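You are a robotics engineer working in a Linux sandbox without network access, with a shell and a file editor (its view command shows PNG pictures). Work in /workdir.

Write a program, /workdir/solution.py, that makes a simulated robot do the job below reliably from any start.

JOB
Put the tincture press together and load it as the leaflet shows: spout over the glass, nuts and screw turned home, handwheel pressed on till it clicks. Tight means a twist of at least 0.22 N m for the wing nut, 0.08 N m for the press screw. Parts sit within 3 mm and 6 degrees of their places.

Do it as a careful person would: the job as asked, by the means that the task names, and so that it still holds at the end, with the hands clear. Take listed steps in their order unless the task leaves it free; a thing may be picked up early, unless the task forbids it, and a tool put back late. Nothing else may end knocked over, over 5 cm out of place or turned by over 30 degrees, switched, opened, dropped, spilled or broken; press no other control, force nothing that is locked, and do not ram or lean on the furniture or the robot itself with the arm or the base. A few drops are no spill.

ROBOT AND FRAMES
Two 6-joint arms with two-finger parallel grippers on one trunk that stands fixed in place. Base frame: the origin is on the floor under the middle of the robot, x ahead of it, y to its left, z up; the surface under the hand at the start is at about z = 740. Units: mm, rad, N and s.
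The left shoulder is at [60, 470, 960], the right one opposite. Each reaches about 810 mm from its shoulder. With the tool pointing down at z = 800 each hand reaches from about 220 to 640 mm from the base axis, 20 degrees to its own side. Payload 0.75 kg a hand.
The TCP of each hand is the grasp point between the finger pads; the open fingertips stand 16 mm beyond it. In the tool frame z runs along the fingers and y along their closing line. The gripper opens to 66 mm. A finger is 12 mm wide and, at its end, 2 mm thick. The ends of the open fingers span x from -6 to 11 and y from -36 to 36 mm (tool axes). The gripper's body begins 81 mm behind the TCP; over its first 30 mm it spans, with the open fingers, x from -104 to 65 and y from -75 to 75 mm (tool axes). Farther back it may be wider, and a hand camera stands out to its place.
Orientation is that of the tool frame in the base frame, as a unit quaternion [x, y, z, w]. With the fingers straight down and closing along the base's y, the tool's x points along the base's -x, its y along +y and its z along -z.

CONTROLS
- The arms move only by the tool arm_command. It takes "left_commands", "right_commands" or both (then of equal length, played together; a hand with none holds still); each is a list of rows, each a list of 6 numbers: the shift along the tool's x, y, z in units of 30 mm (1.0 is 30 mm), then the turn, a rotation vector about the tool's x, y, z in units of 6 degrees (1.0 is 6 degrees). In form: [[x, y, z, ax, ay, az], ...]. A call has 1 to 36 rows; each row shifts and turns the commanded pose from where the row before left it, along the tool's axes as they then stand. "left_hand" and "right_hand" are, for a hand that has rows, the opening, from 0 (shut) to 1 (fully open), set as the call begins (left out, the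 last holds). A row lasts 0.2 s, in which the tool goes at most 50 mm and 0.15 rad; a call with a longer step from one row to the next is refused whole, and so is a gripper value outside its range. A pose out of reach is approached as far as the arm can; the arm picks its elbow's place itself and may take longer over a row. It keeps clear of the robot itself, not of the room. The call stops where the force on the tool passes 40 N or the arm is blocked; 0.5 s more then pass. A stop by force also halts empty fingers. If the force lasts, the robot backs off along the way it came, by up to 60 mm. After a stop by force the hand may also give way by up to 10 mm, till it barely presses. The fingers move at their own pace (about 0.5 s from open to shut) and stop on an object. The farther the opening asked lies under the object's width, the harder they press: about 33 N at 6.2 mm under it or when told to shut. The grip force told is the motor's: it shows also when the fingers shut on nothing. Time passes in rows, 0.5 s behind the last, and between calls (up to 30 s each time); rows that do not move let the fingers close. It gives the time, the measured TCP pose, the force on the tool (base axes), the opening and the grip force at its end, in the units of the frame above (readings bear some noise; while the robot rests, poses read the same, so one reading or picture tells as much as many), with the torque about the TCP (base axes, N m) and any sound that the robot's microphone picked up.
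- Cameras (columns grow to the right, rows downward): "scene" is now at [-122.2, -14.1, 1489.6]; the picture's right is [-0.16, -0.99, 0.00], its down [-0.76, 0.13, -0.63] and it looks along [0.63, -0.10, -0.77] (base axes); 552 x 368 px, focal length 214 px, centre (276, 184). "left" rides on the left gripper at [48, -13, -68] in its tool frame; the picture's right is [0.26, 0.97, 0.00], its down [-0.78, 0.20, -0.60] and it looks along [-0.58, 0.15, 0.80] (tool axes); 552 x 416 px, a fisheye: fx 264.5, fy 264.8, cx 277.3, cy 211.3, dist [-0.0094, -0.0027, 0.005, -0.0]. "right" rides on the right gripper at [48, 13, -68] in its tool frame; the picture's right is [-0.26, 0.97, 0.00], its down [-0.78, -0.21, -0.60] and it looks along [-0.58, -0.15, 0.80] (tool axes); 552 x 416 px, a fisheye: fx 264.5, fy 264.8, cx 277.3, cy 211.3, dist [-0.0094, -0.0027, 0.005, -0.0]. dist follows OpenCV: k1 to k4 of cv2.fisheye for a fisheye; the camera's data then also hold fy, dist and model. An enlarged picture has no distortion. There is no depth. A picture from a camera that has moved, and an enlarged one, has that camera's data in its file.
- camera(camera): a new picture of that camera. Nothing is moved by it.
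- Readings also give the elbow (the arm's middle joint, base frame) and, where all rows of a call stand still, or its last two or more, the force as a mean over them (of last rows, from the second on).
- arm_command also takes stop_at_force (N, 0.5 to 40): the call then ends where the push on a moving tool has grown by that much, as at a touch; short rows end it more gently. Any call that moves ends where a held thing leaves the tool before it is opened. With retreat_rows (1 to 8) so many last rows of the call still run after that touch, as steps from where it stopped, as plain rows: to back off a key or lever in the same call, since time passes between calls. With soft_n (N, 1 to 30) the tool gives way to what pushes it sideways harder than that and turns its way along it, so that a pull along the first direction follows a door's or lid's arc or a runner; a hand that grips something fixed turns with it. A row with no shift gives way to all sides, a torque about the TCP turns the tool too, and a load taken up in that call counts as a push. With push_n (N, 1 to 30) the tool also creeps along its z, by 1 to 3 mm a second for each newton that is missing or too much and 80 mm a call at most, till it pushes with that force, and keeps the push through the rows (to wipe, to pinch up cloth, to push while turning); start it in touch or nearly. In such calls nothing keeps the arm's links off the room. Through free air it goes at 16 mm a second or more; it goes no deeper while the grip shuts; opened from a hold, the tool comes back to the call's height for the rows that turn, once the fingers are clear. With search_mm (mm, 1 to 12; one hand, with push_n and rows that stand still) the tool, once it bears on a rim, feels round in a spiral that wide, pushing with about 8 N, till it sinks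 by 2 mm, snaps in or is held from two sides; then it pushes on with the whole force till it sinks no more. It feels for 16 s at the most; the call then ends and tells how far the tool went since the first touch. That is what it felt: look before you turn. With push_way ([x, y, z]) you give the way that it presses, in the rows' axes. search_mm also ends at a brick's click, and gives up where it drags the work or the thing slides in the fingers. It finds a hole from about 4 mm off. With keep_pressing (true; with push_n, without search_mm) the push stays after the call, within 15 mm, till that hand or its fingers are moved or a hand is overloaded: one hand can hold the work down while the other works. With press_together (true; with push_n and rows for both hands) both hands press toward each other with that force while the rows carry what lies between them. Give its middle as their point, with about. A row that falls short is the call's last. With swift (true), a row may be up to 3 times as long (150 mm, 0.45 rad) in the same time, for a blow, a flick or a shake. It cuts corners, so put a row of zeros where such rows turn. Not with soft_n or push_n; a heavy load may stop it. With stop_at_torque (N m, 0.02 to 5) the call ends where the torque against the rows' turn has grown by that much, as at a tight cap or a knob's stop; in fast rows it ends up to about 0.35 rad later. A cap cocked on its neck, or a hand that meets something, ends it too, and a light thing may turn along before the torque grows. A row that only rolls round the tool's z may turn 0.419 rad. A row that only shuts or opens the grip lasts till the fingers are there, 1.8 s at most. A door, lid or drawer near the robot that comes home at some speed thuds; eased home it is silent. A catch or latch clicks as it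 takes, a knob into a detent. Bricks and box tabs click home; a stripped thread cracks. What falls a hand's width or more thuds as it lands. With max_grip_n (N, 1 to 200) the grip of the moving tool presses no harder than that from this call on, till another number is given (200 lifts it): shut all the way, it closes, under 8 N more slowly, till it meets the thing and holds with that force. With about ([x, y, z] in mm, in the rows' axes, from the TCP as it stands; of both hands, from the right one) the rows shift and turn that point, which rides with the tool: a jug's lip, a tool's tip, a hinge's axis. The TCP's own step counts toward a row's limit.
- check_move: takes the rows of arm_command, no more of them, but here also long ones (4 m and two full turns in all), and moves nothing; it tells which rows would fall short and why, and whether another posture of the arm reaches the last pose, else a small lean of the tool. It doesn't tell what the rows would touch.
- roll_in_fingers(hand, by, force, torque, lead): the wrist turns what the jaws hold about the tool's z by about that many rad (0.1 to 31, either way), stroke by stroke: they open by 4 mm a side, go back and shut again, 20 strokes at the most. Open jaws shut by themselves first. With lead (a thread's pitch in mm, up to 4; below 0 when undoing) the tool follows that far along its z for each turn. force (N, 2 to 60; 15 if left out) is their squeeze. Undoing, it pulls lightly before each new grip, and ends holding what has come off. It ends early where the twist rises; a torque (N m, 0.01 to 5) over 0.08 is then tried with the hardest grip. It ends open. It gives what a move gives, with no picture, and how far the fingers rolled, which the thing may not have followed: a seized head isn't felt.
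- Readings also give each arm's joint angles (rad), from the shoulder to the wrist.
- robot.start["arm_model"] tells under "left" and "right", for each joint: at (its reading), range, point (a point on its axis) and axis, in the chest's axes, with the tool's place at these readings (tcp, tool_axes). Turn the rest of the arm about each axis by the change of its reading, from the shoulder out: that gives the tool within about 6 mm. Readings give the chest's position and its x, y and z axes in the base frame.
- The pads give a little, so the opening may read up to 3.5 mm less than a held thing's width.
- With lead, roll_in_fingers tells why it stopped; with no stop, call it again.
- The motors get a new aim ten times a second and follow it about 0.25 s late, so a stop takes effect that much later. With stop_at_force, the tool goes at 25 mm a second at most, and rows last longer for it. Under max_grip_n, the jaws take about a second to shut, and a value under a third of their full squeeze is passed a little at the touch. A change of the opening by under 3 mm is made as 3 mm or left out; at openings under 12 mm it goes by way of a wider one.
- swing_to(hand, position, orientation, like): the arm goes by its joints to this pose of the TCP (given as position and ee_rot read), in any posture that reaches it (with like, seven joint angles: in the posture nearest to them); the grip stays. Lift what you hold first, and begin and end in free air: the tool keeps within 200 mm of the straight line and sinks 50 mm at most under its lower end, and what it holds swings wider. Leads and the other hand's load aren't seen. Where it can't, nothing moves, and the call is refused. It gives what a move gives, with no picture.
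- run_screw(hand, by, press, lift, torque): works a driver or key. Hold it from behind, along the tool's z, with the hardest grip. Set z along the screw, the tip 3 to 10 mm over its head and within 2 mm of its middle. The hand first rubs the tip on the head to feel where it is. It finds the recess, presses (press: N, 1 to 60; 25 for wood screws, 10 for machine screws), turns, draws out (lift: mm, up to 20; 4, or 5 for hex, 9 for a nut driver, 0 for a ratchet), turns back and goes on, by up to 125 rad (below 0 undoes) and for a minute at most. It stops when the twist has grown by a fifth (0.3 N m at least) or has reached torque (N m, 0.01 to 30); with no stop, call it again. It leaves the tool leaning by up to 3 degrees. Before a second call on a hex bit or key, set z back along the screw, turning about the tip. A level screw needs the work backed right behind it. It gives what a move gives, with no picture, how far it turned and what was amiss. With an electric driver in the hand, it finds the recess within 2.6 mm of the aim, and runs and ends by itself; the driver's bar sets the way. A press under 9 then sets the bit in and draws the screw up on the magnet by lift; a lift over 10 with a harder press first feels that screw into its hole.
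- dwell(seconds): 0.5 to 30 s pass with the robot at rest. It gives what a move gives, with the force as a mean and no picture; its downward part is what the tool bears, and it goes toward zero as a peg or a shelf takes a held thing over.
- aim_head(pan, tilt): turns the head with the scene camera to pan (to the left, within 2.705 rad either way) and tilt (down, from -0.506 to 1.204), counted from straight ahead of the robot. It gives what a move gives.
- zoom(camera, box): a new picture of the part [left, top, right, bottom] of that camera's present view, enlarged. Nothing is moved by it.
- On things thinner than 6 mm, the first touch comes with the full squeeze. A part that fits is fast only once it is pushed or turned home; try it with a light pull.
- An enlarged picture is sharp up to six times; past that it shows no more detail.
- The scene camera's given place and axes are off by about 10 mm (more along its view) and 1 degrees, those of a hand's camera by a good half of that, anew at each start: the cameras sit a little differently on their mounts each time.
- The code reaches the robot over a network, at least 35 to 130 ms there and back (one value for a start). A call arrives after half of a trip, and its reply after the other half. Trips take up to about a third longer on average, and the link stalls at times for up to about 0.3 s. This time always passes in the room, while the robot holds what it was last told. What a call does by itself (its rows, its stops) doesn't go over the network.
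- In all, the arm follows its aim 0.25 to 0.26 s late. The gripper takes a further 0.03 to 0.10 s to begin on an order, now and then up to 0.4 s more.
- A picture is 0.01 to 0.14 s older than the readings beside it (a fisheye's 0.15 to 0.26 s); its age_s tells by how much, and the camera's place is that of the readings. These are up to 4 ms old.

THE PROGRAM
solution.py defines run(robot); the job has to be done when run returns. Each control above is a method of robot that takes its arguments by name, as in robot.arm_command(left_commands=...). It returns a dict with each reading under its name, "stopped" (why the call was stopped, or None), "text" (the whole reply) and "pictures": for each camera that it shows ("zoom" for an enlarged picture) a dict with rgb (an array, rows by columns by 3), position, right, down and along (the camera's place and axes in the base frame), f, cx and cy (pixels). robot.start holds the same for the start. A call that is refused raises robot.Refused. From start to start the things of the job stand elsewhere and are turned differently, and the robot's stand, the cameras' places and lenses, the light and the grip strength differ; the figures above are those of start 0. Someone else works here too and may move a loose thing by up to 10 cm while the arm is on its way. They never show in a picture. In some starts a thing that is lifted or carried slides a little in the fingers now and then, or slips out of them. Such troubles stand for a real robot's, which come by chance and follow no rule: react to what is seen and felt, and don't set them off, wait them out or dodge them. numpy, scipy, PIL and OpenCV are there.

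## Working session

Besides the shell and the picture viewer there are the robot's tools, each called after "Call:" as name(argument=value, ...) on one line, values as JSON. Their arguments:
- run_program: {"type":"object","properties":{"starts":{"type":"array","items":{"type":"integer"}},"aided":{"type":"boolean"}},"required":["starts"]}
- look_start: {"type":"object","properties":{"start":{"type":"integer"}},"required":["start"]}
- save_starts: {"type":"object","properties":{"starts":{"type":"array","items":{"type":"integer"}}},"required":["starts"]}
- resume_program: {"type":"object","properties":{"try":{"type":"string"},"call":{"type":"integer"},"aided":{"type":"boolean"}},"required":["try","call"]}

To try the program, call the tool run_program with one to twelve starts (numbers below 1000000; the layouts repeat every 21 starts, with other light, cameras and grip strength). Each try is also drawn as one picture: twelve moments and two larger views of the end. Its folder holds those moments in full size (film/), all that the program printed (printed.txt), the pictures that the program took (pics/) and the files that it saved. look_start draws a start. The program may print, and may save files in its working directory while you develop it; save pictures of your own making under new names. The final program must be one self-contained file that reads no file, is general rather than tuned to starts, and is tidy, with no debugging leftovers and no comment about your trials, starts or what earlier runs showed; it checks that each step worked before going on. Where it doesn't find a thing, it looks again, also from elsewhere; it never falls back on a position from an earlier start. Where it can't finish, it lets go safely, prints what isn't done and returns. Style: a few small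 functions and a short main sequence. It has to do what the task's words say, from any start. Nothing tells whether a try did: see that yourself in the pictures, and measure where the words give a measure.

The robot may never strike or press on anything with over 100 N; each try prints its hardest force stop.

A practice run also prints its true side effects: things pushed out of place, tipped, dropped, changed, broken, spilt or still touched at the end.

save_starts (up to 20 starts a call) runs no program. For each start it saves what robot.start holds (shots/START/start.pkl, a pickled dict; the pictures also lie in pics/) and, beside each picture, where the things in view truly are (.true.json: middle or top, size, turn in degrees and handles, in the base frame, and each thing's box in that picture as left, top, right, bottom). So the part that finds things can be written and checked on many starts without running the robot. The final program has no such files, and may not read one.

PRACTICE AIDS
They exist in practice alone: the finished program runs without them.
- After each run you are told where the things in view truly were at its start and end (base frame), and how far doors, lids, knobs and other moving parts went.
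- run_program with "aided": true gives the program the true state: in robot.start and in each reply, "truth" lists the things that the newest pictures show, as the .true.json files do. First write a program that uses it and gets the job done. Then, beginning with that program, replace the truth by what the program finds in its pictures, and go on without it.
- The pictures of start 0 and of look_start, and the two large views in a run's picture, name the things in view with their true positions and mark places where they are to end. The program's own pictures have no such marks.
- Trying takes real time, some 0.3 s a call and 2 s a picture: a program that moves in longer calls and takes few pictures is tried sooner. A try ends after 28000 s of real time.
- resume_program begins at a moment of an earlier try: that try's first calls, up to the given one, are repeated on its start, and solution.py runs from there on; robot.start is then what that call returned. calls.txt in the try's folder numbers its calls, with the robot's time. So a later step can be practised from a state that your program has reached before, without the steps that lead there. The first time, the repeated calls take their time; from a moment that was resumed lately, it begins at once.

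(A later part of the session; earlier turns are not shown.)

```bash
cd /workdir; cat src/3_camera.py src/4_shapes.py src/5_vision.py
```

```text
# ---------------------------------------------------------------- cameras

class Lens:
    """The projection of one picture, fisheye or not, and the camera's pose as the robot gives it."""

    def __init__(self, picture):
        self.focal = np.array([picture["f"], picture.get("fy", picture["f"])])
        self.centre = np.array([picture["cx"], picture["cy"]]) - 0.5
        self.size = np.array(picture["rgb"].shape[1::-1])
        self.bulge = picture["dist"] if picture.get("model") == "fisheye" else None
        axes = Rotation.from_matrix(np.transpose([picture[k] for k in ("right", "down", "along")]))
        self.given = twist(np.r_[picture["position"], axes.as_rotvec()])

    def project(self, X):
        if self.bulge is None:
            return self.centre + self.focal * X[..., :2] / np.maximum(X[..., 2:], 1e-3)
        off = np.hypot(X[..., :1], X[..., 1:2]) + 1e-9
        angle = np.minimum(np.arctan2(off, X[..., 2:]), 1.6)
        return self.centre + self.focal * X[..., :2] * angle * np.polyval([*self.bulge[::-1], 1], angle**2) / off

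    def shows(self, pixels, margin=3):
        return np.all((pixels >= margin) & (pixels < self.size - 1 - margin), -1)


# ---------------------------------------------------------------- shapes

def circle(r, z, x=0, y=0, n=48):
    return np.c_[x + r * np.cos(around(n)), y + r * np.sin(around(n)), np.full(n, z)]


def rectangle(x0, x1, y0, y1, z):
    return np.array([(x0, y0, z), (x1, y0, z), (x1, y1, z), (x0, y1, z)], float)


def prism(outline, other_z):
    return np.vstack([outline, outline * [1, 1, 0] + [0, 0, other_z]])


def cylinder(r, z0, z1, x=0, y=0):
    return prism(circle(r, z0, x, y, 20), z1)


def upright(r, z0, z1):
    return r, (0, 0, z0), (0, 0, z1)


def edge(corners, closed=True, far_side=False):
    """Rows of point, direction and a flag for edges that only show where they face away from the eye."""
    corners = np.array(corners, float)
    corners = np.vstack([corners, corners[:1]]) if closed else corners
    marks = np.r_[0, np.cumsum(norm(np.diff(corners, axis=0), axis=1))]
    count = int(2.6 * np.sqrt(marks[-1])) + 1
    wanted = (np.arange(count) + 0.5) / count * marks[-1]
    points = resample(corners, marks, wanted)
    along = resample(corners, marks, wanted + 0.01) - points
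    return np.c_[points, along / norm(along, axis=1)[:, None], np.full(count, far_side)]


class Solid:
    """A convex body, with a convex hollow if it has one."""

    def __init__(self, corners, hollow=None):
        self.corners, self.hollow = np.array(corners, float), None if hollow is None else Solid(hollow)
        self.faces = np.unique(ConvexHull(self.corners).equations.round(4), axis=0)

    def span(self, points, eye, grow):
        """The stretch of each line from a point (0) to the eye (1) that lies inside."""
        room = grow - self.faces[:, 3] - points @ self.faces[:, :3].T
        rate = (eye - points) @ self.faces[:, :3].T + 1e-9
        return (np.where(rate < 0, room / rate, 0).max(1).clip(0, None),
                np.where(rate > 0, room / rate, 1).min(1).clip(None, 1))

    def hides(self, points, eye, grow=-0.4):
        enter, leave = self.span(points, eye, grow)
        if self.hollow is None:
            return enter < leave
        first, last = self.hollow.span(points, eye, -grow)
        return (enter < leave) & ((first > enter) | (last < leave))


def tube(outer, inner, z0, z1, y=0):
    return Solid(cylinder(outer, z0, z1, 0, y), cylinder(inner + 0.2, z0 - 1, z1 + 1, 0, y))


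@dataclass(eq=False)
class Grasp:
    tool: np.ndarray    # the tool's pose in the part's frame
    width: float
    opening: float
    firm: bool = True   # fit to mount the part with, not just to shift it on the table


def grasps(y, z, yaws, floor, width, opening, tilts=(0, 0.2, 0.4, 0.6, 0.8), firm=True, frame=np.eye(4)):
    """Grasps at a point y from the axis, turned round the axis and tilted, with the fingertips above a floor."""
    yaw, tilt = mesh(yaws, np.unique(np.r_[tilts, np.negative(tilts)]))
    depth = np.minimum((z - floor - 6 * abs(np.sin(tilt))) / np.cos(tilt), 12)
    tools = frame @ pose(z=z, yaw=yaw) @ pose(y=y, pitch=PI + tilt) @ pose(x=-3.5, z=depth - FINGERTIP)
    return [Grasp(tool, width, opening, firm) for tool in tools]


@dataclass(eq=False)
class Shape:
    """What a part looks like and how it is held. Its origin is the middle of its underside."""
    name: str
    colour: str
    face: float                                     # the height over the table at which that colour shows
    solids: list
    edges: list
    rounds: list = field(default_factory=list)      # the radius and the two ends of each cylinder
    grasps: list = field(default_factory=list)
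    turns: int = 0                                  # its symmetry about z; 0 for a round part
    spin: float = 0                                 # how far it may have turned about z unnoticed
    rests: tuple = (np.eye(4),)                     # the poses that it can lie in
    leans: tuple = ()                               # those from which it falls upright when let go
    squeeze: float = 200
    support: float = 0.55                           # the share of its edges that a good picture shows

    def __post_init__(self):
        self.edges = np.vstack(self.edges)
        self.corners = np.vstack([solid.corners for solid in self.solids])
        self.cloud = np.vstack([self.corners, self.edges[:, :3]])
        self.height = self.corners[:, 2].max()
        self.radius = norm(self.corners[:, :2], axis=1).max()

    def middle(self, T):
        """The upright frame at the middle of the shape at T."""
        return pose(*place(T, np.array([[0, 0, self.height / 2]]))[0], heading(T))

    def yaws(self, step):
        """The turns about z that look different."""
        return np.arange(0, 2 * PI / self.turns - 1e-6, step) if self.turns else np.zeros(1)

    def outline(self, eye):
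        """The points and directions of the edges that an eye in the shape's frame sees."""
        rows = [self.edges]
        for r, *ends in self.rounds:
            axis = unit(np.subtract(*ends))
            side = np.cross(axis, eye - ends[0])
            share = min(r / norm(side), 1)
            for sign in (-1, 1):
                rows.append(edge(ends + r * (sign * np.sqrt(1 - share**2) * unit(side)
                                             + share * unit(np.cross(side, axis))), False))
        rows = np.vstack(rows)
        faces_eye = np.sum((eye - rows[:, :3]) * np.cross(rows[:, 3:6], [0, 0, 1]), 1) > 0
        rows = rows[~(faces_eye & (rows[:, 6] > 0))]
        rows = rows[~self.hides(rows[:, :3], eye)]
        return rows[:, :3], rows[:, 3:6]

    def hides(self, points, eye, grow=-0.4):
        return np.any([solid.hides(points, eye, grow) for solid in self.solids], 0) & (self.colour != "clear")


def rim_edges(outer, inner, z0, z1, y):
    return [edge(circle(outer, z0, 0, y)), edge(circle(outer, z1, 0, y), far_side=True),
            edge(circle(inner, z0, 0, y)), edge(circle(inner, z1, 0, y)[::-1], far_side=True)]


AXIS_Y, GLASS_Y, POSTS = 26.8, -57.6, (-75, 75)
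BLOCK = rectangle(-93.8, 93.8, -30, 83.4, 53.9)
WING = np.array([(8.5, 0, 2.1), (12, 0, 4.2), (20, 0, 12), (20, 0, 21), (14, 0, 22), (7, 0, 11)])
WINGS = [WING * [side, 1, 1] for side in (-1, 1)]
LYING, TIPPED = (pose(z=8.5 * np.cos(dip), roll=PI / 2 + dip) @ pose(z=-11) for dip in (0, 0.55))
SPOKE = np.array([(11, -6, 19), (23, -8, 19), (29, -4.5, 19), (29, 4.5, 19), (23, 8, 19), (11, 6, 19)], float)
SPOKES = place(pose(yaw=around(4)), SPOKE)
HEXAGON = place(pose(yaw=PI / 6), circle(12.7, 102, n=6))
ANY_WAY = around(24)

BASE = Shape(
    "base", "blue", 54, turns=1, support=0.45,
    solids=[Solid(prism(BLOCK, 6)), Solid(prism(rectangle(-100, 100, -86, 86, 6), 0))]
    + [Solid(cylinder(r, 55, top, x, AXIS_Y)) for x in POSTS for r, top in ((7, 175), (4, 209))]
    + [tube(55.3, 50.5, 55, 59, y=AXIS_Y), tube(25.5, 21.7, 7, 10.5, y=GLASS_Y)],
    edges=[edge(BLOCK), edge(BLOCK * [1, 1, 0] + [0, 0, 8.5]), edge(rectangle(-100, 100, -86, 86, 6))]
    + [edge([corner, corner * [1, 1, 0] + [0, 0, 8]], False) for corner in BLOCK]
    + rim_edges(55.3, 50.5, 55.5, 59.3, AXIS_Y) + rim_edges(25.5, 21.8, 7.4, 10.8, GLASS_Y)
    + [edge(circle(r, z, x, AXIS_Y)) for x in POSTS for r, z in ((7, 55), (7, 175), (3, 209))],
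    rounds=[(r, (x, AXIS_Y, z0), (x, AXIS_Y, z1)) for x in POSTS for r, z0, z1 in ((7, 55, 175), (4, 175, 207))],
    grasps=[grasp for x in POSTS for grasp in grasps(0, 135, ANY_WAY, 60, 14, 60, (0.5, 0.65, 0.8), frame=pose(x, AXIS_Y))])
GLASS = Shape(
    "glass", "clear", 26,
    solids=[Solid(cylinder(21, 0, 44))],
    edges=[edge(circle(r, z)) for r, z in ((21, 44), (17.7, 44), (21, 0.5))]
    + [edge(circle(21, z)[::-1], far_side=True) for z in (38.4, 40.6)], rounds=[upright(21, 2, 42)],
    grasps=grasps(0, 33, ANY_WAY, 23, 42, 62))
PAN = Shape(
    "pan", "bright", 10, turns=1, spin=0.08,
    solids=[Solid(cylinder(50, 0, 3)), tube(50, 46.2, 3, 18), Solid(cylinder(3.7, 3, 13)),
            Solid(place(pose(0, -50, 8.8, roll=PI / 2), cylinder(2.7, 0, 36)))],
    edges=[edge(circle(50, 18)), edge(circle(46.2, 18)), edge(circle(2.6, 13)),
           edge(place(pose(0, -45.9, 8.8, roll=PI / 2), circle(2.5, 0)))],
    rounds=[(2.7, (0, -52, 8.8), (0, -79, 8.8))],
    grasps=grasps(48, 13, ANY_WAY[np.cos(ANY_WAY) > -0.85], 6.5, 4, 24)
    + grasps(-48, 13, ANY_WAY[np.cos(ANY_WAY) < 0.85], 6.5, 4, 24))
DISC = Shape(
    "disc", "bright", 10,
    solids=[tube(29, 4.2, 0, 10)],
    edges=[edge(circle(29, 8.8)), edge(circle(29, 0)), edge(circle(4.4, 10))],
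    grasps=grasps(0, 7, ANY_WAY, 2, 58, 66))
SLEEVE = Shape(
    "sleeve", "bright", 65,
    solids=[tube(33, 29.5, 0, 65)],
    edges=[edge(circle(33, 65)), edge(circle(29.5, 63.8))], rounds=[upright(33, 2, 63)],
    grasps=grasps(31.3, 57, ANY_WAY, 45, 3.5, 24) + grasps(-31.3, 57, ANY_WAY, 45, 3.5, 24))
BUNDLE = Shape(
    "bundle", "herb", 36, squeeze=5, support=0.4,
    solids=[Solid(cylinder(26, 0, 40))],
    edges=[edge(circle(24.5, 40))], rounds=[upright(26.5, 8, 32)],
    grasps=grasps(0, 32, ANY_WAY, 24, 53, 66))
PLATE = Shape(
    "plate", "dark", 10,
    solids=[Solid(cylinder(29, 0, 7.7)), Solid(cylinder(12, 7, 34))],
    edges=[edge(circle(29, 7.7)), edge(circle(29, 0.3)), edge(circle(12, 34)), edge(circle(9, 34))],
    rounds=[upright(12, 8, 33)],
    grasps=grasps(0, 27, ANY_WAY, 17, 24, 46))
BAR = Shape(
    "crossbar", "green", 16, turns=2, spin=0.05,
    solids=[Solid(prism(rectangle(-92, 92, -15, 15, 16), 0)), Solid(cylinder(12, 16, 22))],
    edges=[edge(rectangle(-92, 92, -15, 15, 16)), edge(rectangle(-92, 92, -15, 15, 0)),
           edge(circle(12, 22)), edge(circle(7.3, 22)), edge(circle(12, 16))]
    + [edge(circle(r, z, x)) for x in POSTS for r, z in ((5.5, 16), (4.5, 15))],
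    grasps=grasps(0, 10, around(2), 3, 30, 54) + grasps(0, 20, ANY_WAY, 17, 24, 44, (0.4, 0.55, 0.7), False))
FRAME = Shape(
    "base with crossbar", "blue", 54, support=0.45, rounds=BASE.rounds,
    solids=BASE.solids + [Solid(solid.corners + [0, AXIS_Y, 175]) for solid in BAR.solids],
    edges=[BASE.edges[abs(BASE.edges[:, 2] - 57.5) > 2.2], BAR.edges + [0, AXIS_Y, 175, 0, 0, 0, 0]])
NUT = Shape(
    "wing nut", "bright", 9, turns=2, spin=0.18, support=0.45, rests=(np.eye(4), LYING, TIPPED),
    leans=tuple(pose(z=8.5 * abs(np.sin(roll)), roll=roll) for roll in (-0.42, -0.2, 0.2, 0.42)),
    solids=[Solid(cylinder(8.5, 0, 11))] + [Solid(np.vstack([w + [0, 1.75, 0], w - [0, 1.75, 0]])) for w in WINGS],
    edges=[edge(circle(r, z)) for r in (8.5, 5.1) for z in (0, 11.1)]
    + [edge(w[k:k + 2] + [0, y, 0], False) for w in WINGS for y in (-1.75, 1.75) for k in range(5)],
    rounds=[upright(8.45, 0, 11)],
    grasps=grasps(0, 16, around(2) + PI / 2, 7, 40, 56, (0, 0.2, 0.4, 0.6))
    + grasps(0, 8.5, around(2) + PI / 2, 0, 40, 58, (0.25, 0.5, 0.7, 0.85), False, inv(LYING) @ pose(y=-5.5))
    + grasps(0, 8.5, around(2) + PI / 2, -1, 40, 58, (0, 0.4, 0.75, 0.85), False, inv(TIPPED) @ pose(y=-4.5))
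    + grasps(0, 8.5, around(2), 2, 13, 36, (0, 0.3, 0.55, 0.8), False, inv(LYING) @ pose(y=5.5)))
SCREW = Shape(
    "press screw", "bright", 110, turns=2, spin=0.2,
    solids=[Solid(prism(HEXAGON, 86)), Solid(prism(rectangle(-4, 4, -4, 4, 110), 102)),
            Solid(cylinder(5.8, 42, 86)), Solid(cylinder(4.5, 0, 42))],
    edges=[edge(HEXAGON), edge(HEXAGON - [0, 0, 16]), edge(rectangle(-4, 4, -4, 4, 109)),
           edge(rectangle(-4, 4, -4, 4, 102))]
    + [edge([corner, corner - [0, 0, 16]], False) for corner in HEXAGON],
    rounds=[upright(5.8, 43, 85), upright(4.5, 2, 41)],
    grasps=grasps(0, 96, around(6) + PI / 2, 87, 22, 44))
WHEEL = Shape(
    "handwheel", "red", 18, turns=4, spin=0.12,
    solids=[Solid(cylinder(11, 0, 20))] + [Solid(prism(spoke, 9)) for spoke in SPOKES],
    edges=[edge(circle(10, 20)), edge(circle(11, 0))]
    + [edge(spoke - [0, 0, 1], False, True) for spoke in SPOKES] + [edge(spoke - [0, 0, 10], False) for spoke in SPOKES],
    grasps=grasps(0, 14, around(4), 7, 58, 66))
HOLDER = Shape(
    "holder", "pine", 40, turns=4, spin=0.08,
    solids=[Solid(prism(rectangle(-30, 30, -30, 30, 40), 0))],
    edges=[edge(rectangle(-30, 30, -30, 30, 40)), edge(rectangle(-30, 30, -30, 30, 0))]
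    + [edge([corner, corner - [0, 0, 40]], False) for corner in rectangle(-30, 30, -30, 30, 40)])

FINGER = np.array([(x, y, z) for z, xs, ys in ((15.7, (-0.7, 9.5), (0, 1.5)), (-41, (-22, 26), (4, 22)),
                                               (-48, (-26, 30), (4, 28)), (-71, (-20, 24), (5, 29)))
                   for x in xs for y in ys], float)
FINGERS = [Solid(FINGER * [1, side, 1]) for side in (-1, 1)]
FINGER_LINE = np.array([(-12.7, 2.7, -18.3), (-0.7, 0, 15.7), (9.5, 0, 15.4), (9.5, 1.2, 15.4), (19.1, 12, -23.3)])
OPEN_FINGERS = Shape(
    "fingers", "dark", 0, solids=[Solid(cylinder(1, 0, 1))],
    edges=[edge((FINGER_LINE[k:k + 2] + [0, WIDEST / 2, 0]) * [1, side, 1], False) for k in (0, 1, 3) for side in (-1, 1)])


# ---------------------------------------------------------------- seeing

class View(Lens):
    """One picture from a hand camera."""

    def __init__(self, arm, picture):
        super().__init__(picture)
        self.arm, self.read, self.gap = arm, arm.read, arm.gap
        self.in_tool = inv(arm.forward(self.read)) @ self.given
        self.rgb = picture["rgb"].astype(np.float32) / 255
        self.blurred, self.maps = {}, {}

    def pose_for(self, offsets, mount_error):
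        return self.arm.forward(self.read + offsets) @ twist(mount_error) @ self.in_tool

    @property
    def pose(self):
        return self.pose_for(self.arm.offsets, self.arm.mount_error)

    @property
    def tool(self):
        return self.pose @ inv(self.arm.camera)

    def outline(self, shape, T, others=()):
        """Visible edge points of a shape at T, in its own frame, with their pixels and normals."""
        to_camera = inv(self.pose) @ T
        eye = inv(to_camera)[:3, 3]
        points, along = shape.outline(eye)
        seen = self.arm.clear(self, place(to_camera, points), self.gap) | (shape is OPEN_FINGERS)
        for other, at in others:
            to_other = inv(at) @ T
            seen &= ~other.hides(place(to_other, points), place(to_other, eye[None])[0], 0.2)
        points, along = points[seen], along[seen]
        pixels = self.project(place(to_camera, points))
        run = self.project(place(to_camera, points + 0.1 * along)) - pixels
        return points, pixels, run[:, ::-1] * [1, -1] / (norm(run, axis=1)[:, None] + 1e-9)

    def scale(self, T):
        return self.focal[0] / norm(T[:3, 3] - self.pose[:3, 3])

    def smooth(self, size):
        if size not in self.blurred:
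            self.blurred[size] = cv2.GaussianBlur(np.sqrt(self.rgb + 0.01), (0, 0), 0.7 * size)
        return self.blurred[size]

    def edge_maps(self, spread):
        """For eight directions, how strong an edge lies within `spread` pixels."""
        if spread not in self.maps:
            dx, dy = (cv2.Scharr(self.smooth(1), cv2.CV_32F, *d) / 32 for d in ((1, 0), (0, 1)))
            xx, xy, yy = (np.einsum("ijk,ijk->ij", a, b) for a, b in ((dx, dx), (dx, dy), (dy, dy)))
            maps = []
            for c, s in zip(np.cos(around(16)[:8]), np.sin(around(16)[:8])):
                along = (c * c * xx + 2 * c * s * xy + s * s * yy) / (xx + yy + 1e-9)
                strength = np.clip(np.sqrt(xx + yy) * 20 - 0.2, 0, 1) * along**4
                strength = cv2.dilate(strength.astype(np.float32), np.ones((spread | 1, spread | 1)))
                maps.append(np.pad(cv2.GaussianBlur(strength, (0, 0), spread / 2)[1:-1, 1:-1], 1))
            self.maps[spread] = np.array(maps)
        return self.maps[spread]

    def edge_merit(self, shape, T, moves, blur, others):
        """For each of the poses T @ moves, how much of the shape's outline the picture shows."""
        points, _, normals = (a[::2] for a in self.outline(shape, T, others))
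        maps = self.edge_maps(2 ** int(np.log2(np.clip(blur * self.scale(T), 1, 32)) + 0.5))
        pixels = self.project(place(inv(self.pose) @ T @ moves, points))
        u, v = np.moveaxis(np.clip(pixels + 0.5, 0, self.size - 1).astype(int), -1, 0)
        direction = np.round(np.arctan2(normals[:, 1], normals[:, 0]) * 8 / PI).astype(int) % 8
        return maps[direction, v, u].sum(1)

    def nearest_edges(self, pixels, normals, window):
        """The distance along each normal to the likeliest edge within the window, and whether there is one."""
        size = 2 ** int(np.log2(max(window / 3, 1)))
        offs = np.arange(-window - size, window + size + 0.01, size / 2)
        across = normals[:, None, ::-1] * [1, -1]
        line = pixels[:, None] + offs[:, None] * normals[:, None]
        colours = sum(sample(self.smooth(size), line + k * size * across) for k in (-1.5, 0, 1.5)) / 3
        slope = norm(gaussian_filter1d(colours, 1.0, axis=1, order=1, mode="nearest"), axis=2) * 1.15
        before, peak, after = slope[:, :-2], slope[:, 1:-1], slope[:, 2:]
        merit = ((peak >= before) & (peak > after)) * np.minimum(peak, 0.06) * np.exp(-1.4 * (offs[1:-1] / window) ** 2)
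        best = np.arange(len(pixels)), merit.argmax(1)
        shift = (before[best] - after[best]) / (before[best] - 2 * peak[best] + after[best] - 1e-9)
        return offs[1:-1][best[1]] + size / 4 * np.clip(shift, -1, 1), (merit[best] > 0) & (peak[best] > 0.011)


def sample(image, pixels):
    return cv2.remap(image, pixels.astype(np.float32), None, cv2.INTER_LINEAR, borderMode=cv2.BORDER_REPLICATE)


def search(view, shape, T, modes, others):
    """The mix of the modes (rows of small moves) that best lays the shape on the picture's edges."""
    trials = np.vstack([np.zeros(len(modes)), RANDOM.normal(size=(4000, len(modes)))])
    for blur in np.geomspace(max(abs(modes[:3, :3]).max() / 2.5, 1), 0.6, 7):
        moves = twist(trials @ modes)
        merit = view.edge_merit(shape, T @ moves[0], inv(moves[0]) @ moves, blur, others)
        best = trials[np.argsort(-merit * np.exp(-0.005 * np.sum(trials**2, 1)))[:30]]
        scatter = RANDOM.multivariate_normal(np.zeros(len(modes)), 0.3 * np.cov(best.T), 1200)
        trials = np.vstack([best, np.tile(best, (40, 1)) + scatter])
    return best[0]


def fit(view, shape, T, doubt, others=(), axes=None, windows=(2, 1.5, 1, 0.6, 0.6)):
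    """The pose of a shape that is expected within `doubt` of T, along and about the axes of a frame.

    Gives the pose and the share of the visible edges that were found there.
    """
    axes = inv(T) @ (shape.middle(T) if axes is None else axes)
    modes = np.vstack([untwist(axes @ twist(1e-3 * np.diag(doubt)) @ inv(axes)) / 1e-3, [0, 0, 0, 0, 0, shape.spin]])
    mix, support = search(view, shape, T, modes, others), 0.0
    for window in windows:
        points, pixels, normals = view.outline(shape, T @ twist(mix @ modes), others)
        if len(points) < 8:
            return T, 0.0
        reach = max(window * view.scale(T), 2)
        offs, found = view.nearest_edges(pixels, normals, reach)
        moved = view.project(place(inv(view.pose) @ T @ twist((mix + 1e-3 * np.eye(len(mix))) @ modes), points))
        rates = np.sum((moved - pixels) * normals, -1) / 1e-3
        weights = found / (1 + (offs / (0.4 * reach)) ** 2) ** 2 / (0.7 * reach) ** 2
        mix = mix + np.linalg.solve(np.eye(len(mix)) + rates * weights @ rates.T, rates @ (weights * offs) - mix)
        support = np.sum(found & (abs(offs) < 0.5 * reach)) / max(len(points), 25)
    return T @ twist(mix @ modes), support


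def calibrate(arms, sightings, bases):
    """Find the joint offsets, camera mounts and base poses that explain where the cameras saw the base.

    A sighting is a view, the base's pose in its camera's frame and that pose's number in `bases`.
    """
    def misses(x):
        frames = pose(x[24::3], x[25::3], TABLE, x[26::3]) @ pose(0, AXIS_Y, 100)
        out = []
        for arm, values in zip(arms, x[:24].reshape(2, 12)):
            out.append(values / np.repeat([0.015, 0.04, 6, 0.006], 3))
            out.append((twist(values[6:]) @ arm.mount @ arm.fingers_seen)[:3, 3] / 0.3)
            own = [(v.read, v.in_tool @ seen @ pose(0, AXIS_Y, 100), n) for v, seen, n in sightings if v.arm is arm]
            if own:
                read, seen, number = map(np.array, zip(*own))
                found = arm.forward(read + values[:6]) @ twist(values[6:]) @ seen
                out.append((untwist(inv(frames[number]) @ found) / np.repeat([0.7, 0.0025], 3)).ravel())
        return np.concatenate(out)

    start = np.concatenate([np.r_[arm.offsets, arm.mount_error] for arm in arms]
                           + [(*T[:2, 3], heading(T)) for T in bases])
    x = least_squares(misses, start, loss="soft_l1", f_scale=2, x_scale="jac", ftol=1e-5).x
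    for arm, values in zip(arms, x[:24].reshape(2, 12)):
        arm.offsets, arm.mount_error = values[:6], values[6:]
    bases[:] = pose(x[24::3], x[25::3], TABLE, x[26::3])
```

```bash
cd /workdir; cat src/6_room.py src/7_finding.py src/8_bench.py
```

```text
# ---------------------------------------------------------------- room to move

CELL, MAP_CORNER, MAP_SIZE = 2.0, np.array([-60, -840]), np.array([420, 840])
MAP_X, MAP_Y = np.indices(MAP_SIZE) * CELL + MAP_CORNER[:, None, None]
MARGINS = np.array([0, 2, 4, 6, 10, 14, 20, 30])
CROWDING = np.array([np.inf, np.inf, 30, 16, 9, 5, 2.5, 1, 0])      # the cost of keeping just so many margins


def cells(points):
    index = np.clip((points[..., :2] - MAP_CORNER) / CELL + 0.5, 0, MAP_SIZE - 1).astype(np.int32)
    return index[..., 0], index[..., 1]


def footprint(points):
    hull = cv2.convexHull(np.ascontiguousarray(np.transpose(cells(points)[::-1])))
    return cv2.fillConvexPoly(np.zeros(MAP_SIZE, np.uint8), hull, 1) > 0


def covered(solid, T):
    cover = footprint(place(T, solid.corners))
    return cover & ~footprint(place(T, solid.hollow.corners)) if solid.hollow and lean(T) < 0.3 else cover


def widen(image, radius):
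    size = 2 * int(radius / CELL) + 1
    return cv2.dilate(image, cv2.getStructuringElement(cv2.MORPH_ELLIPSE, (size, size)))


def depth_inside(mask):
    return cv2.distanceTransform(np.uint8(mask), cv2.DIST_L2, 5) * CELL


def lattice(xs, ys, zs, spacing=11):
    """Points all over the two z faces of a box."""
    return np.transpose(mesh(*(np.linspace(a, b, int((b - a) / spacing) + 2) for a, b in (xs, ys)), zs))


FINGER_POINTS = np.vstack([lattice((-2 - 0.35 * back, 10 + 0.3 * back), (0, 2 + 0.33 * back), [FINGERTIP - back])
                           for back in (0, 8, 18, 30, 44, 60)])
HAND_POINTS = np.vstack([lattice((-38, 30), (-77, 77), (-75, -102)), lattice((42, 66), (-28, 28), (-73, -95)),
                         lattice((-116, -45), (-25, 25), (-100, -142)), lattice((-35, 35), (-35, 35), (-150, -220), 24)])
FOREARM_POINTS = np.vstack([circle(42, z, n=8) for z in range(60, 320, 25)])


class Terrain:
    """The heights of what stands on the table, and of what may stand beyond the stretch that the parts lie on."""

    def __init__(self, things, beyond):
        from_shoulder = np.hypot(MAP_X - 60, abs(MAP_Y) - 470)
        height = TABLE + np.select([from_shoulder < 75, from_shoulder < 115, MAP_X < 160], [270, 110, 75], -4)
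        height = height.astype(np.float32)
        for shape, T in things:
            for solid in shape.solids:
                cover = covered(solid, T)
                height[cover] = np.maximum(height[cover], place(T, solid.corners)[:, 2].max())
        self.levels = np.stack([widen(height, margin) for margin in MARGINS], -1).astype(np.int16)
        self.unknown = TABLE + np.select([beyond < 70, abs(MAP_Y) > 630, MAP_X > 260], [-8, 900, 275], -8)
        self.free = depth_inside((beyond < 20) & (height < TABLE))

    def crowding(self, arm, q, opening, load=np.zeros((0, 3)), drop=0):
        """For each set of joint angles, a cost that grows as the arm and its load come near to things."""
        costs, opening = [np.zeros(0)], np.broadcast_to(opening, len(q))
        for first in range(0, len(q), 300):
            some = slice(first, first + 300)
            tools, fingers = arm.forward(q[some]), FINGER_POINTS + opening[some, None, None] * [0, 0.5, 0]
            body = np.hstack([place(tools, HAND_POINTS), place(arm.elbow(q[some]), FOREARM_POINTS)]) - [0, 0, 6]
            points = np.hstack([body, place(tools, fingers), place(tools, fingers * [1, -1, 1]), place(tools, load)])
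            spots, z = cells(points), points[..., 2] - drop
            kept = np.all(z[..., None] > self.levels[spots] - 0.5, 1).sum(1)
            costs.append(CROWDING[kept] + 0.3 * np.sum(z < self.unknown[spots], 1))
        return np.concatenate(costs)

    def route(self, arm, goal, load=np.zeros((0, 3))):
        """Joint angles that lift the tool, swing it over what is in the way and lower it onto the goal."""
        ends, best = (arm.planned, goal), (np.inf, None)
        for level in np.arange(max(T[2, 3] for T in ends), TABLE + 480, 20):
            up, down = (arm.inverse(pose(z=np.linspace(0, level - T[2, 3], 12)) @ T) for T in ends)
            up, down = arm.within_limits(up, arm.plan), arm.within_limits(down, down[0])
            across = np.linspace(up[-1], down[-1], int(abs(up[-1] - down[-1]).max() / 0.04) + 2)
            cost = (min(self.crowding(arm, across, arm.gap, load, 18).max(), 200) + 0.06 * (level - TABLE)
                    + 0.3 * min(self.crowding(arm, np.vstack([up[2:], down[2:]]), arm.gap, load).max(), 200))
            if cost < best[0]:
                best = cost, np.vstack([up, across, down[::-1]])
            if best[0] < 0.06 * (level + 20 - TABLE):
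                break
        return best[1]

# ---------------------------------------------------------------- finding things by their colour

# Logarithms of redness, yellowness and brightness against the table's wood, and the spread of the last.
COLOURS = {"wood": (0, 0, 0, 0.5), "bright": (-0.24, -0.25, 0.85, 0.45), "clear": (-0.2, -0.18, 0.55, 0.7),
           "dark": (-0.21, -0.25, -0.95, 0.45), "herb": (-0.17, 0.02, 0.85, 0.4), "pine": (-0.06, 0.1, 0.6, 0.35),
           "blue": (-0.45, -0.45, 0.5, 0.5), "green": (-0.62, 0.03, 0.45, 0.5), "red": (0.72, -0.13, -0.25, 0.5)}
WORKTOP = (MAP_X > 170) & (MAP_X < 720) & (abs(MAP_Y) < 780)


def likeness(view, colours):
    """For each of the colours, how much each pixel looks like it."""
    tones = np.log(cv2.GaussianBlur(view.rgb, (0, 0), 0.7) + 0.03) @ np.float32([[1, 0, 0], [-1, 1, 1], [0, -1, 0]])
    tones -= np.percentile(tones[::4, ::4], 88, (0, 1))
    for _ in range(3):
        wood = np.exp(-100 * (tones[..., 0] ** 2 + tones[..., 1] ** 2))
        tones -= np.tensordot(wood, tones) / wood.sum()
    tones[..., 2] -= cv2.blur(wood * tones[..., 2], (101, 101)) / (cv2.blur(wood, (101, 101)) + 0.01)
    for *middle, spread in map(COLOURS.get, colours):
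        yield np.exp(-0.5 * (tones - middle) ** 2 @ np.array([0.07 + 0.2 * norm(middle[:2])] * 2 + [spread]) ** -2)


def unhidden(view, things):
    """The pixels that neither the fingers nor the known things cover."""
    mask = cv2.circle(np.zeros(view.rgb.shape[:2], np.float32), view.centre.astype(int).tolist(), 258, 1, -1)
    bodies = [place(view.tool @ pose(y=side * view.gap / 2), finger.corners) for side, finger in zip((-1, 1), FINGERS)]
    bodies = [(body[:, None] + body).reshape(-1, 3) / 2 for body in bodies]
    for body in bodies + [place(T, solid.corners) for shape, T in things for solid in shape.solids]:
        cv2.fillConvexPoly(mask, cv2.convexHull(view.project(place(inv(view.pose), body)).astype(np.int32)), 0)
    return cv2.erode(mask, np.ones((5, 5)))


def from_above(views, shape, things):
    """Maps, at the height of the shape's face, of where the views show its colour and where they show wood."""
    total = np.zeros((*MAP_SIZE, 3), np.float32) + [0, 0.005, 0.05]
    for view in views:
        X = place(inv(view.pose), np.dstack([MAP_X, MAP_Y, np.full(MAP_SIZE, TABLE + shape.face)]))
        mask, pixels = unhidden(view, things), view.project(X)
        layers = np.dstack([*likeness(view, (shape.colour, "wood")), mask]) * mask[..., None]
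        total += sample(layers, pixels) * (view.shows(pixels) * (400 / norm(X, axis=2)) ** 4)[..., None]
    for known, T in things:
        total[widen(np.uint8(footprint(place(T, known.corners))), 5) > 0] = 0, 0.8, 1
    return np.float32(total[..., 0] / total[..., 2]), np.float32(total[..., 1] / total[..., 2])


def stencils(shape, T):
    """Filters for the shape's face less its border, and for the table round it."""
    T, reach = pose(*MAP_CORNER + 200) @ T, int((shape.radius + 28) / CELL)
    crop = lambda mask: np.float32(mask[100 - reach:101 + reach, 100 - reach:101 + reach])
    face = crop(np.any([covered(solid, T) for solid in shape.solids if place(T, solid.corners)[:, 2].max() > shape.face - 12], 0))
    whole = crop(np.any([footprint(place(T, solid.corners)) for solid in shape.solids], 0))
    border, ring = widen(face, 10) - widen(face, 2), widen(whole, 26) - widen(whole, 8)
    face *= 1 + 3 * widen(1 - face, 8)
    return face / face.sum() - border / border.sum(), ring / ring.sum()


def guesses(views, shape, things, count=3):
    """The likeliest poses of a shape on the table."""
    colour, wood = from_above(views, shape, things)
    turned = np.concatenate([pose(yaw=(around(16) if lean(rest) else shape.yaws(10 / shape.radius))) @ rest for rest in shape.rests])
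    merits = np.array([cv2.filter2D(colour, -1, face) * cv2.filter2D(wood, -1, ring) * WORKTOP
                       for face, ring in (stencils(shape, T) for T in turned)])
    for _ in range(count):
        k, i, j = np.unravel_index(merits.argmax(), merits.shape)
        if merits[k, i, j] > 0.03:
            yield pose(MAP_X[i, j], MAP_Y[i, j], TABLE) @ turned[k]
        merits *= np.hypot(MAP_X - MAP_X[i, j], MAP_Y - MAP_Y[i, j]) > shape.radius + 10


def rivals(shape, T):
    """The poses that a rough look cannot tell from T."""
    if shape is NUT and T[2, 3] < TABLE + 20:
        return np.concatenate([pose(*NUT.middle(T)[:2, 3], TABLE, around(12)) @ rest for rest in NUT.rests])
    return T @ pose(yaw=SCREW.yaws(PI / 6)) if shape is SCREW else [T]


# ---------------------------------------------------------------- the bench

@dataclass(eq=False)
class Part:
    shape: Shape
    seat: np.ndarray = None     # its place in the base's frame
    entry: float = 0            # how far above the seat it first meets what takes it
    drop: float = 0             # how far above the seat the fingers must let it go
    pitch: float = 0            # of its thread
    twist: float = 0            # at which it is tight, in N m
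    pose: np.ndarray = None     # where in the room it was last
    lost: bool = True           # not known to lie there any more
    mounted: bool = False

    @property
    def corners(self):
        return place(self.pose, self.shape.corners)


class Bench:
    """The arms and all that is known about the table."""

    def __init__(self, robot):
        self.arms = [Arm(robot, name) for name in ("left", "right")]
        self.base, self.holder = Part(BASE), Part(HOLDER)
        self.parts = [Part(GLASS, pose(0, GLASS_Y, 8), 3), Part(PAN, pose(0, AXIS_Y, 56), 4),
                      Part(DISC, pose(0, AXIS_Y, 60), 10), Part(SLEEVE, pose(0, AXIS_Y, 60), 10),
                      Part(BUNDLE, pose(0, AXIS_Y, 70), 55, 36), Part(PLATE, pose(0, AXIS_Y, 110), 15),
                      Part(BAR, pose(0, AXIS_Y, 175), 34),
                      *(Part(NUT, pose(x, AXIS_Y, 191), 18, 8, 1.25, 0.22) for x in POSTS),
                      Part(SCREW, pose(0, AXIS_Y, 138), 59, 15, 3, 0.08), Part(WHEEL, pose(0, AXIS_Y, 240), 8, 3)]
        self.bar, self.screw, self.wheel = self.parts[6], self.parts[9], self.parts[10]
        self.everything = [self.base, self.holder] + self.parts
        self.beyond = np.full(MAP_SIZE, np.inf)     # the distance from the stretch of table that the parts lie on
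        self.sightings, self.bases, self.hold = [], [], None
        self.holder_shift = np.zeros(2)

    def things(self, *without):
        return [(part.shape, part.pose) for part in self.everything if not part.lost and part not in without]

    def put(self, part, T):
        """Note where a part is; what is mounted on the base goes with the base."""
        for other in self.parts:
            if other.mounted and part is self.base:
                other.pose = T @ inv(part.pose) @ other.pose
        part.pose, part.lost = T, False

    def terrain(self, *without):
        """A lost part is still steered clear of where it last was."""
        without += (self.hold.part,) if self.hold else ()
        return Terrain([(part.shape, part.pose) for part in self.everything
                        if part.pose is not None and part not in without], self.beyond)

    def mark_out(self):
        """Take the stretch that the things lie on for table, short of the leaflet behind it."""
        corners = np.vstack([part.corners for part in self.everything if not part.lost])
        low, high = corners.min(0), corners.max(0)
        self.beyond = depth_inside(~footprint(np.vstack([corners, rectangle(low[0] + 20, min(high[0], 520), low[1], high[1], 0)])))

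    def from_shoulders(self, points):
        return norm(points[..., None, :2] - [arm.shoulder[:2] for arm in self.arms], axis=-1)

    def travel(self, arm, goal):
        """Take the tool to a pose in free air; the other arm makes way first."""
        for other in self.arms:
            if other is not arm:
                self.park(other)
        self.swing(arm, goal)

    def swing(self, arm, goal):
        load = self.hold.load if self.hold and self.hold.arm is arm else np.zeros((0, 3))
        arm.fly(arm.rows(self.terrain().route(arm, goal, load), 40), 0.6)

    def park(self, arm):
        home = pose(285, -470 * arm.side, 1080, 0, PI)
        if norm(arm.tool[:3, 3] - home[:3, 3]) > 30:
            self.swing(arm, home)

    def vantages(self, arm, point, far, steep, count=3000):
        """Joint angles, with their costs, from which the camera sees a point from the given range of distances."""
        def draw(low, high):
            return RANDOM.uniform(low, high, count)

        cameras = (pose(*point, draw(-PI, PI), PI - steep * np.sqrt(draw(0, 1))) @ pose(z=-draw(*far), yaw=draw(-PI, PI))
                   @ pose(pitch=draw(-0.2, 0.2), roll=draw(-0.45, -0.05)))
        q = arm.inverse(cameras @ inv(arm.camera))
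        q = q[arm.allows(q, 0.05)][:600]
        tilt = PI - lean(arm.forward(q)) if len(q) else 0
        return q, self.terrain().crowding(arm, q, WIDEST, drop=15) + 20 * np.maximum(tilt - 0.9, 0)

    def go_over(self, point, far, steep, arms):
        """Bring one of the cameras to where it looks down on a point; gives its arm."""
        options = []
        for arm in arms:
            q, costs = self.vantages(arm, point, far, steep)
            if len(q):
                cameras = arm.forward(q) @ arm.camera
                costs += (norm(cameras[:, :3, 3] - point, axis=1) / 2 + norm(cameras[:, :2, 3] - point[:2], axis=1)
                          + 20 * abs(q - arm.joints).max(1) + 400 * cameras[:, 2, 2]) / 20
                options.append((costs.min(), arm, q[costs.argmin()]))
        cost, arm, q = min(options, key=lambda option: option[0], default=(np.inf, None, None))
        if not np.isfinite(cost):
            raise Setback("no camera can get a view there")
        self.travel(arm, arm.forward(q))
        return arm

    def survey_views(self):
        return [self.go_over(np.array([x, -arm.side * y, TABLE]), (340, 460), 0.6, [arm]).look()
                for arm in self.arms for x, y in ((300, 480), (520, 420), (560, 120), (300, 130))]

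    def views_round(self, T):
        """Two wide views, from different sides, of the table under a pose."""
        middle = np.r_[np.clip(T[:2, 3], (260, -600), (560, 600)), TABLE]
        return [self.go_over(middle + [0, y, 0], (320, 460), 0.7, self.arms).look() for y in (-70, 70)]

    def find_fingers(self, views):
        """Fix each camera's place on its hand by where it sees the open fingers."""
        for arm in self.arms:
            seen = [inv(view.pose) @ fit(view, OPEN_FINGERS, view.tool, [6, 4, 7, 0, 0, 0], axes=view.tool)[0]
                    for view in views if view.arm is arm]
            arm.fingers_seen = np.median(seen, 0)
            arm.mount_error[:3] = -(arm.mount @ arm.fingers_seen)[:3, 3]

    def sight_base(self, count):
        """Look at the base from postures that differ widely, and calibrate the arms on it."""
        views, bases = [], self.bases + [self.base.pose]
        for arm in self.arms:
            used = [view.read for view, _, _ in self.sightings if view.arm is arm] + [arm.read]
            q, costs = self.vantages(arm, self.base.pose[:3, 3] + [0, 0, 80], (260, 480), 1.0, 6000)
            far = norm(arm.forward(q)[:, :3, 3] - self.base.pose[:3, 3], axis=1)
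            for _ in range(count):
                novelty = norm((q[:, None] - used) * [1, 1, 1, 1.5, 1.5, 0.5], axis=2).min(1)
                used.append(q[np.argmax(novelty - far / 300 - costs / 5)])
                self.travel(arm, arm.forward(used[-1]))
                views.append(arm.look(BASE, self.base.pose))
        for doubt in (0.3,) if self.bases else (1.4, 1, 0.4):
            fits = [fit(view, BASE, bases[-1], doubt * np.array([18, 18, 12, 0.035, 0.035, 0.05]), self.things(self.base),
                        windows=(3, 3, 2, 1.5, 1, 1, 1)) for view in views]
            found = [(view, inv(view.pose) @ T, len(self.bases)) for view, (T, support) in zip(views, fits) if support > 0.65]
            note("sight", np.array([support for _, support in fits]) * 100)
            if len(found) < count:
                raise Setback("the base could not be measured")
            calibrate(self.arms, self.sightings + found, bases)
        self.sightings, self.bases = self.sightings + found, bases
        self.put(self.base, bases[-1])


def measure(bench, view, part, starts, doubt):
    """Fit a part to a view from each of the starting poses and note the best; gives how far the part has moved."""
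    shape, whole, windows = part.shape, [part], (2, 1.5, 1, 0.6, 0.6)
    if part is bench.base:
        shape, whole = (FRAME, [part, bench.bar]) if bench.bar.mounted else (BASE, whole)
        windows = (3, 2, 1.5, 1, 1)
    others = bench.things(*whole) + ([(bench.hold.shape, bench.hold.pose)] if bench.hold else [])
    fits = [fit(view, shape, T, [*doubt[:5], max(doubt[5], 0.2 * (lean(T) > 0.5))], others, windows=windows) for T in starts]
    T, support = max(fits, key=lambda found: found[1])
    note("measure", part.shape.name, view.arm.name, "%.2f" % support, untwist(inv(part.pose) @ T) * DEG, np.sort([f[1] * 100 for f in fits])[::-1][1:6] if len(fits) > 1 else "")
    if support < (0.62 if lean(T) > 0.5 else shape.support):
        part.lost = True
        raise Setback(f"the {part.shape.name} is not where it was")
    if shape is NUT and abs(lean(T) - PI / 2) < 0.27:   # a nut rocks on its hub, but it is grasped as if it lay level
        T = NUT.middle(T) @ pose(z=-8.5) @ LYING
    shift = apart(T, part.pose)
    bench.put(part, T)
    return shift


def locate(bench, arm, part):
    """Measure a part's pose from where the hand is."""
    doubt = [4, 4, 3, 0.008, 0.008, 0.02] if part is bench.base else [6, 6, 4, 0.015, 0.015, 0]
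    return measure(bench, arm.look(part.shape, part.pose), part, [part.pose], doubt)


def inspect(bench, part, guess):
    """Go and see whether a part lies at about the guessed pose."""
    bench.put(part, guess)
    try:
        arm = bench.go_over(part.shape.middle(guess)[:3, 3], (170 + part.shape.height, 450), 0.8, bench.arms)
        view = arm.look(part.shape, guess)
        measure(bench, view, part, rivals(part.shape, guess), [7, 7, 3, 0.008, 0.008, 0.06 * (part.shape.turns > 0)])
        measure(bench, view, part, [part.pose], [2, 2, 2, 0.01, 0.01, 0])
    except Setback:
        part.lost = True
    return not part.lost


def places_to_look(bench, part):
    """Where a lost part may be: at its last place, near there, or anywhere on the table."""
    last = part.pose
    if last is not None:
        yield last
    if part is bench.screw:
        find(bench, bench.holder)
        yield bench.holder.pose @ pose(z=8)
        return
    if last is not None:
        yield from guesses(bench.views_round(last), part.shape, bench.things(part), 2)
    yield from guesses(bench.survey_views(), part.shape, bench.things(part), 4)


def find(bench, part):
    last = part.pose
    if not any(inspect(bench, part, guess) for guess in places_to_look(bench, part)):
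        part.pose = last
        raise Setback(f"the {part.shape.name} cannot be found")


def find_lost(bench):
    for part in bench.everything:
        if part.lost:
            find(bench, part)


def survey(bench):
    """Look the table over, calibrate the arms on the base and find every part."""
    views = bench.survey_views()
    bench.find_fingers(views)
    clearest_first = [BASE, BAR, WHEEL, HOLDER, SCREW, PAN, SLEEVE, DISC, BUNDLE, PLATE, NUT, GLASS]
    for part in sorted(bench.everything, key=lambda part: clearest_first.index(part.shape)):
        if part is bench.screw:
            bench.put(part, bench.holder.pose @ pose(z=8))
            continue
        guess = next(guesses(views, part.shape, bench.things(part)), None)
        if guess is None:
            raise Setback(f"the {part.shape.name} is not in view")
        bench.put(part, guess)
        if part is bench.base:
            bench.sight_base(5)
    for part in sorted(bench.everything[1:], key=lambda part: -part.pose[1, 3]):
        inspect(bench, part, part.pose)
    bench.mark_out()
```

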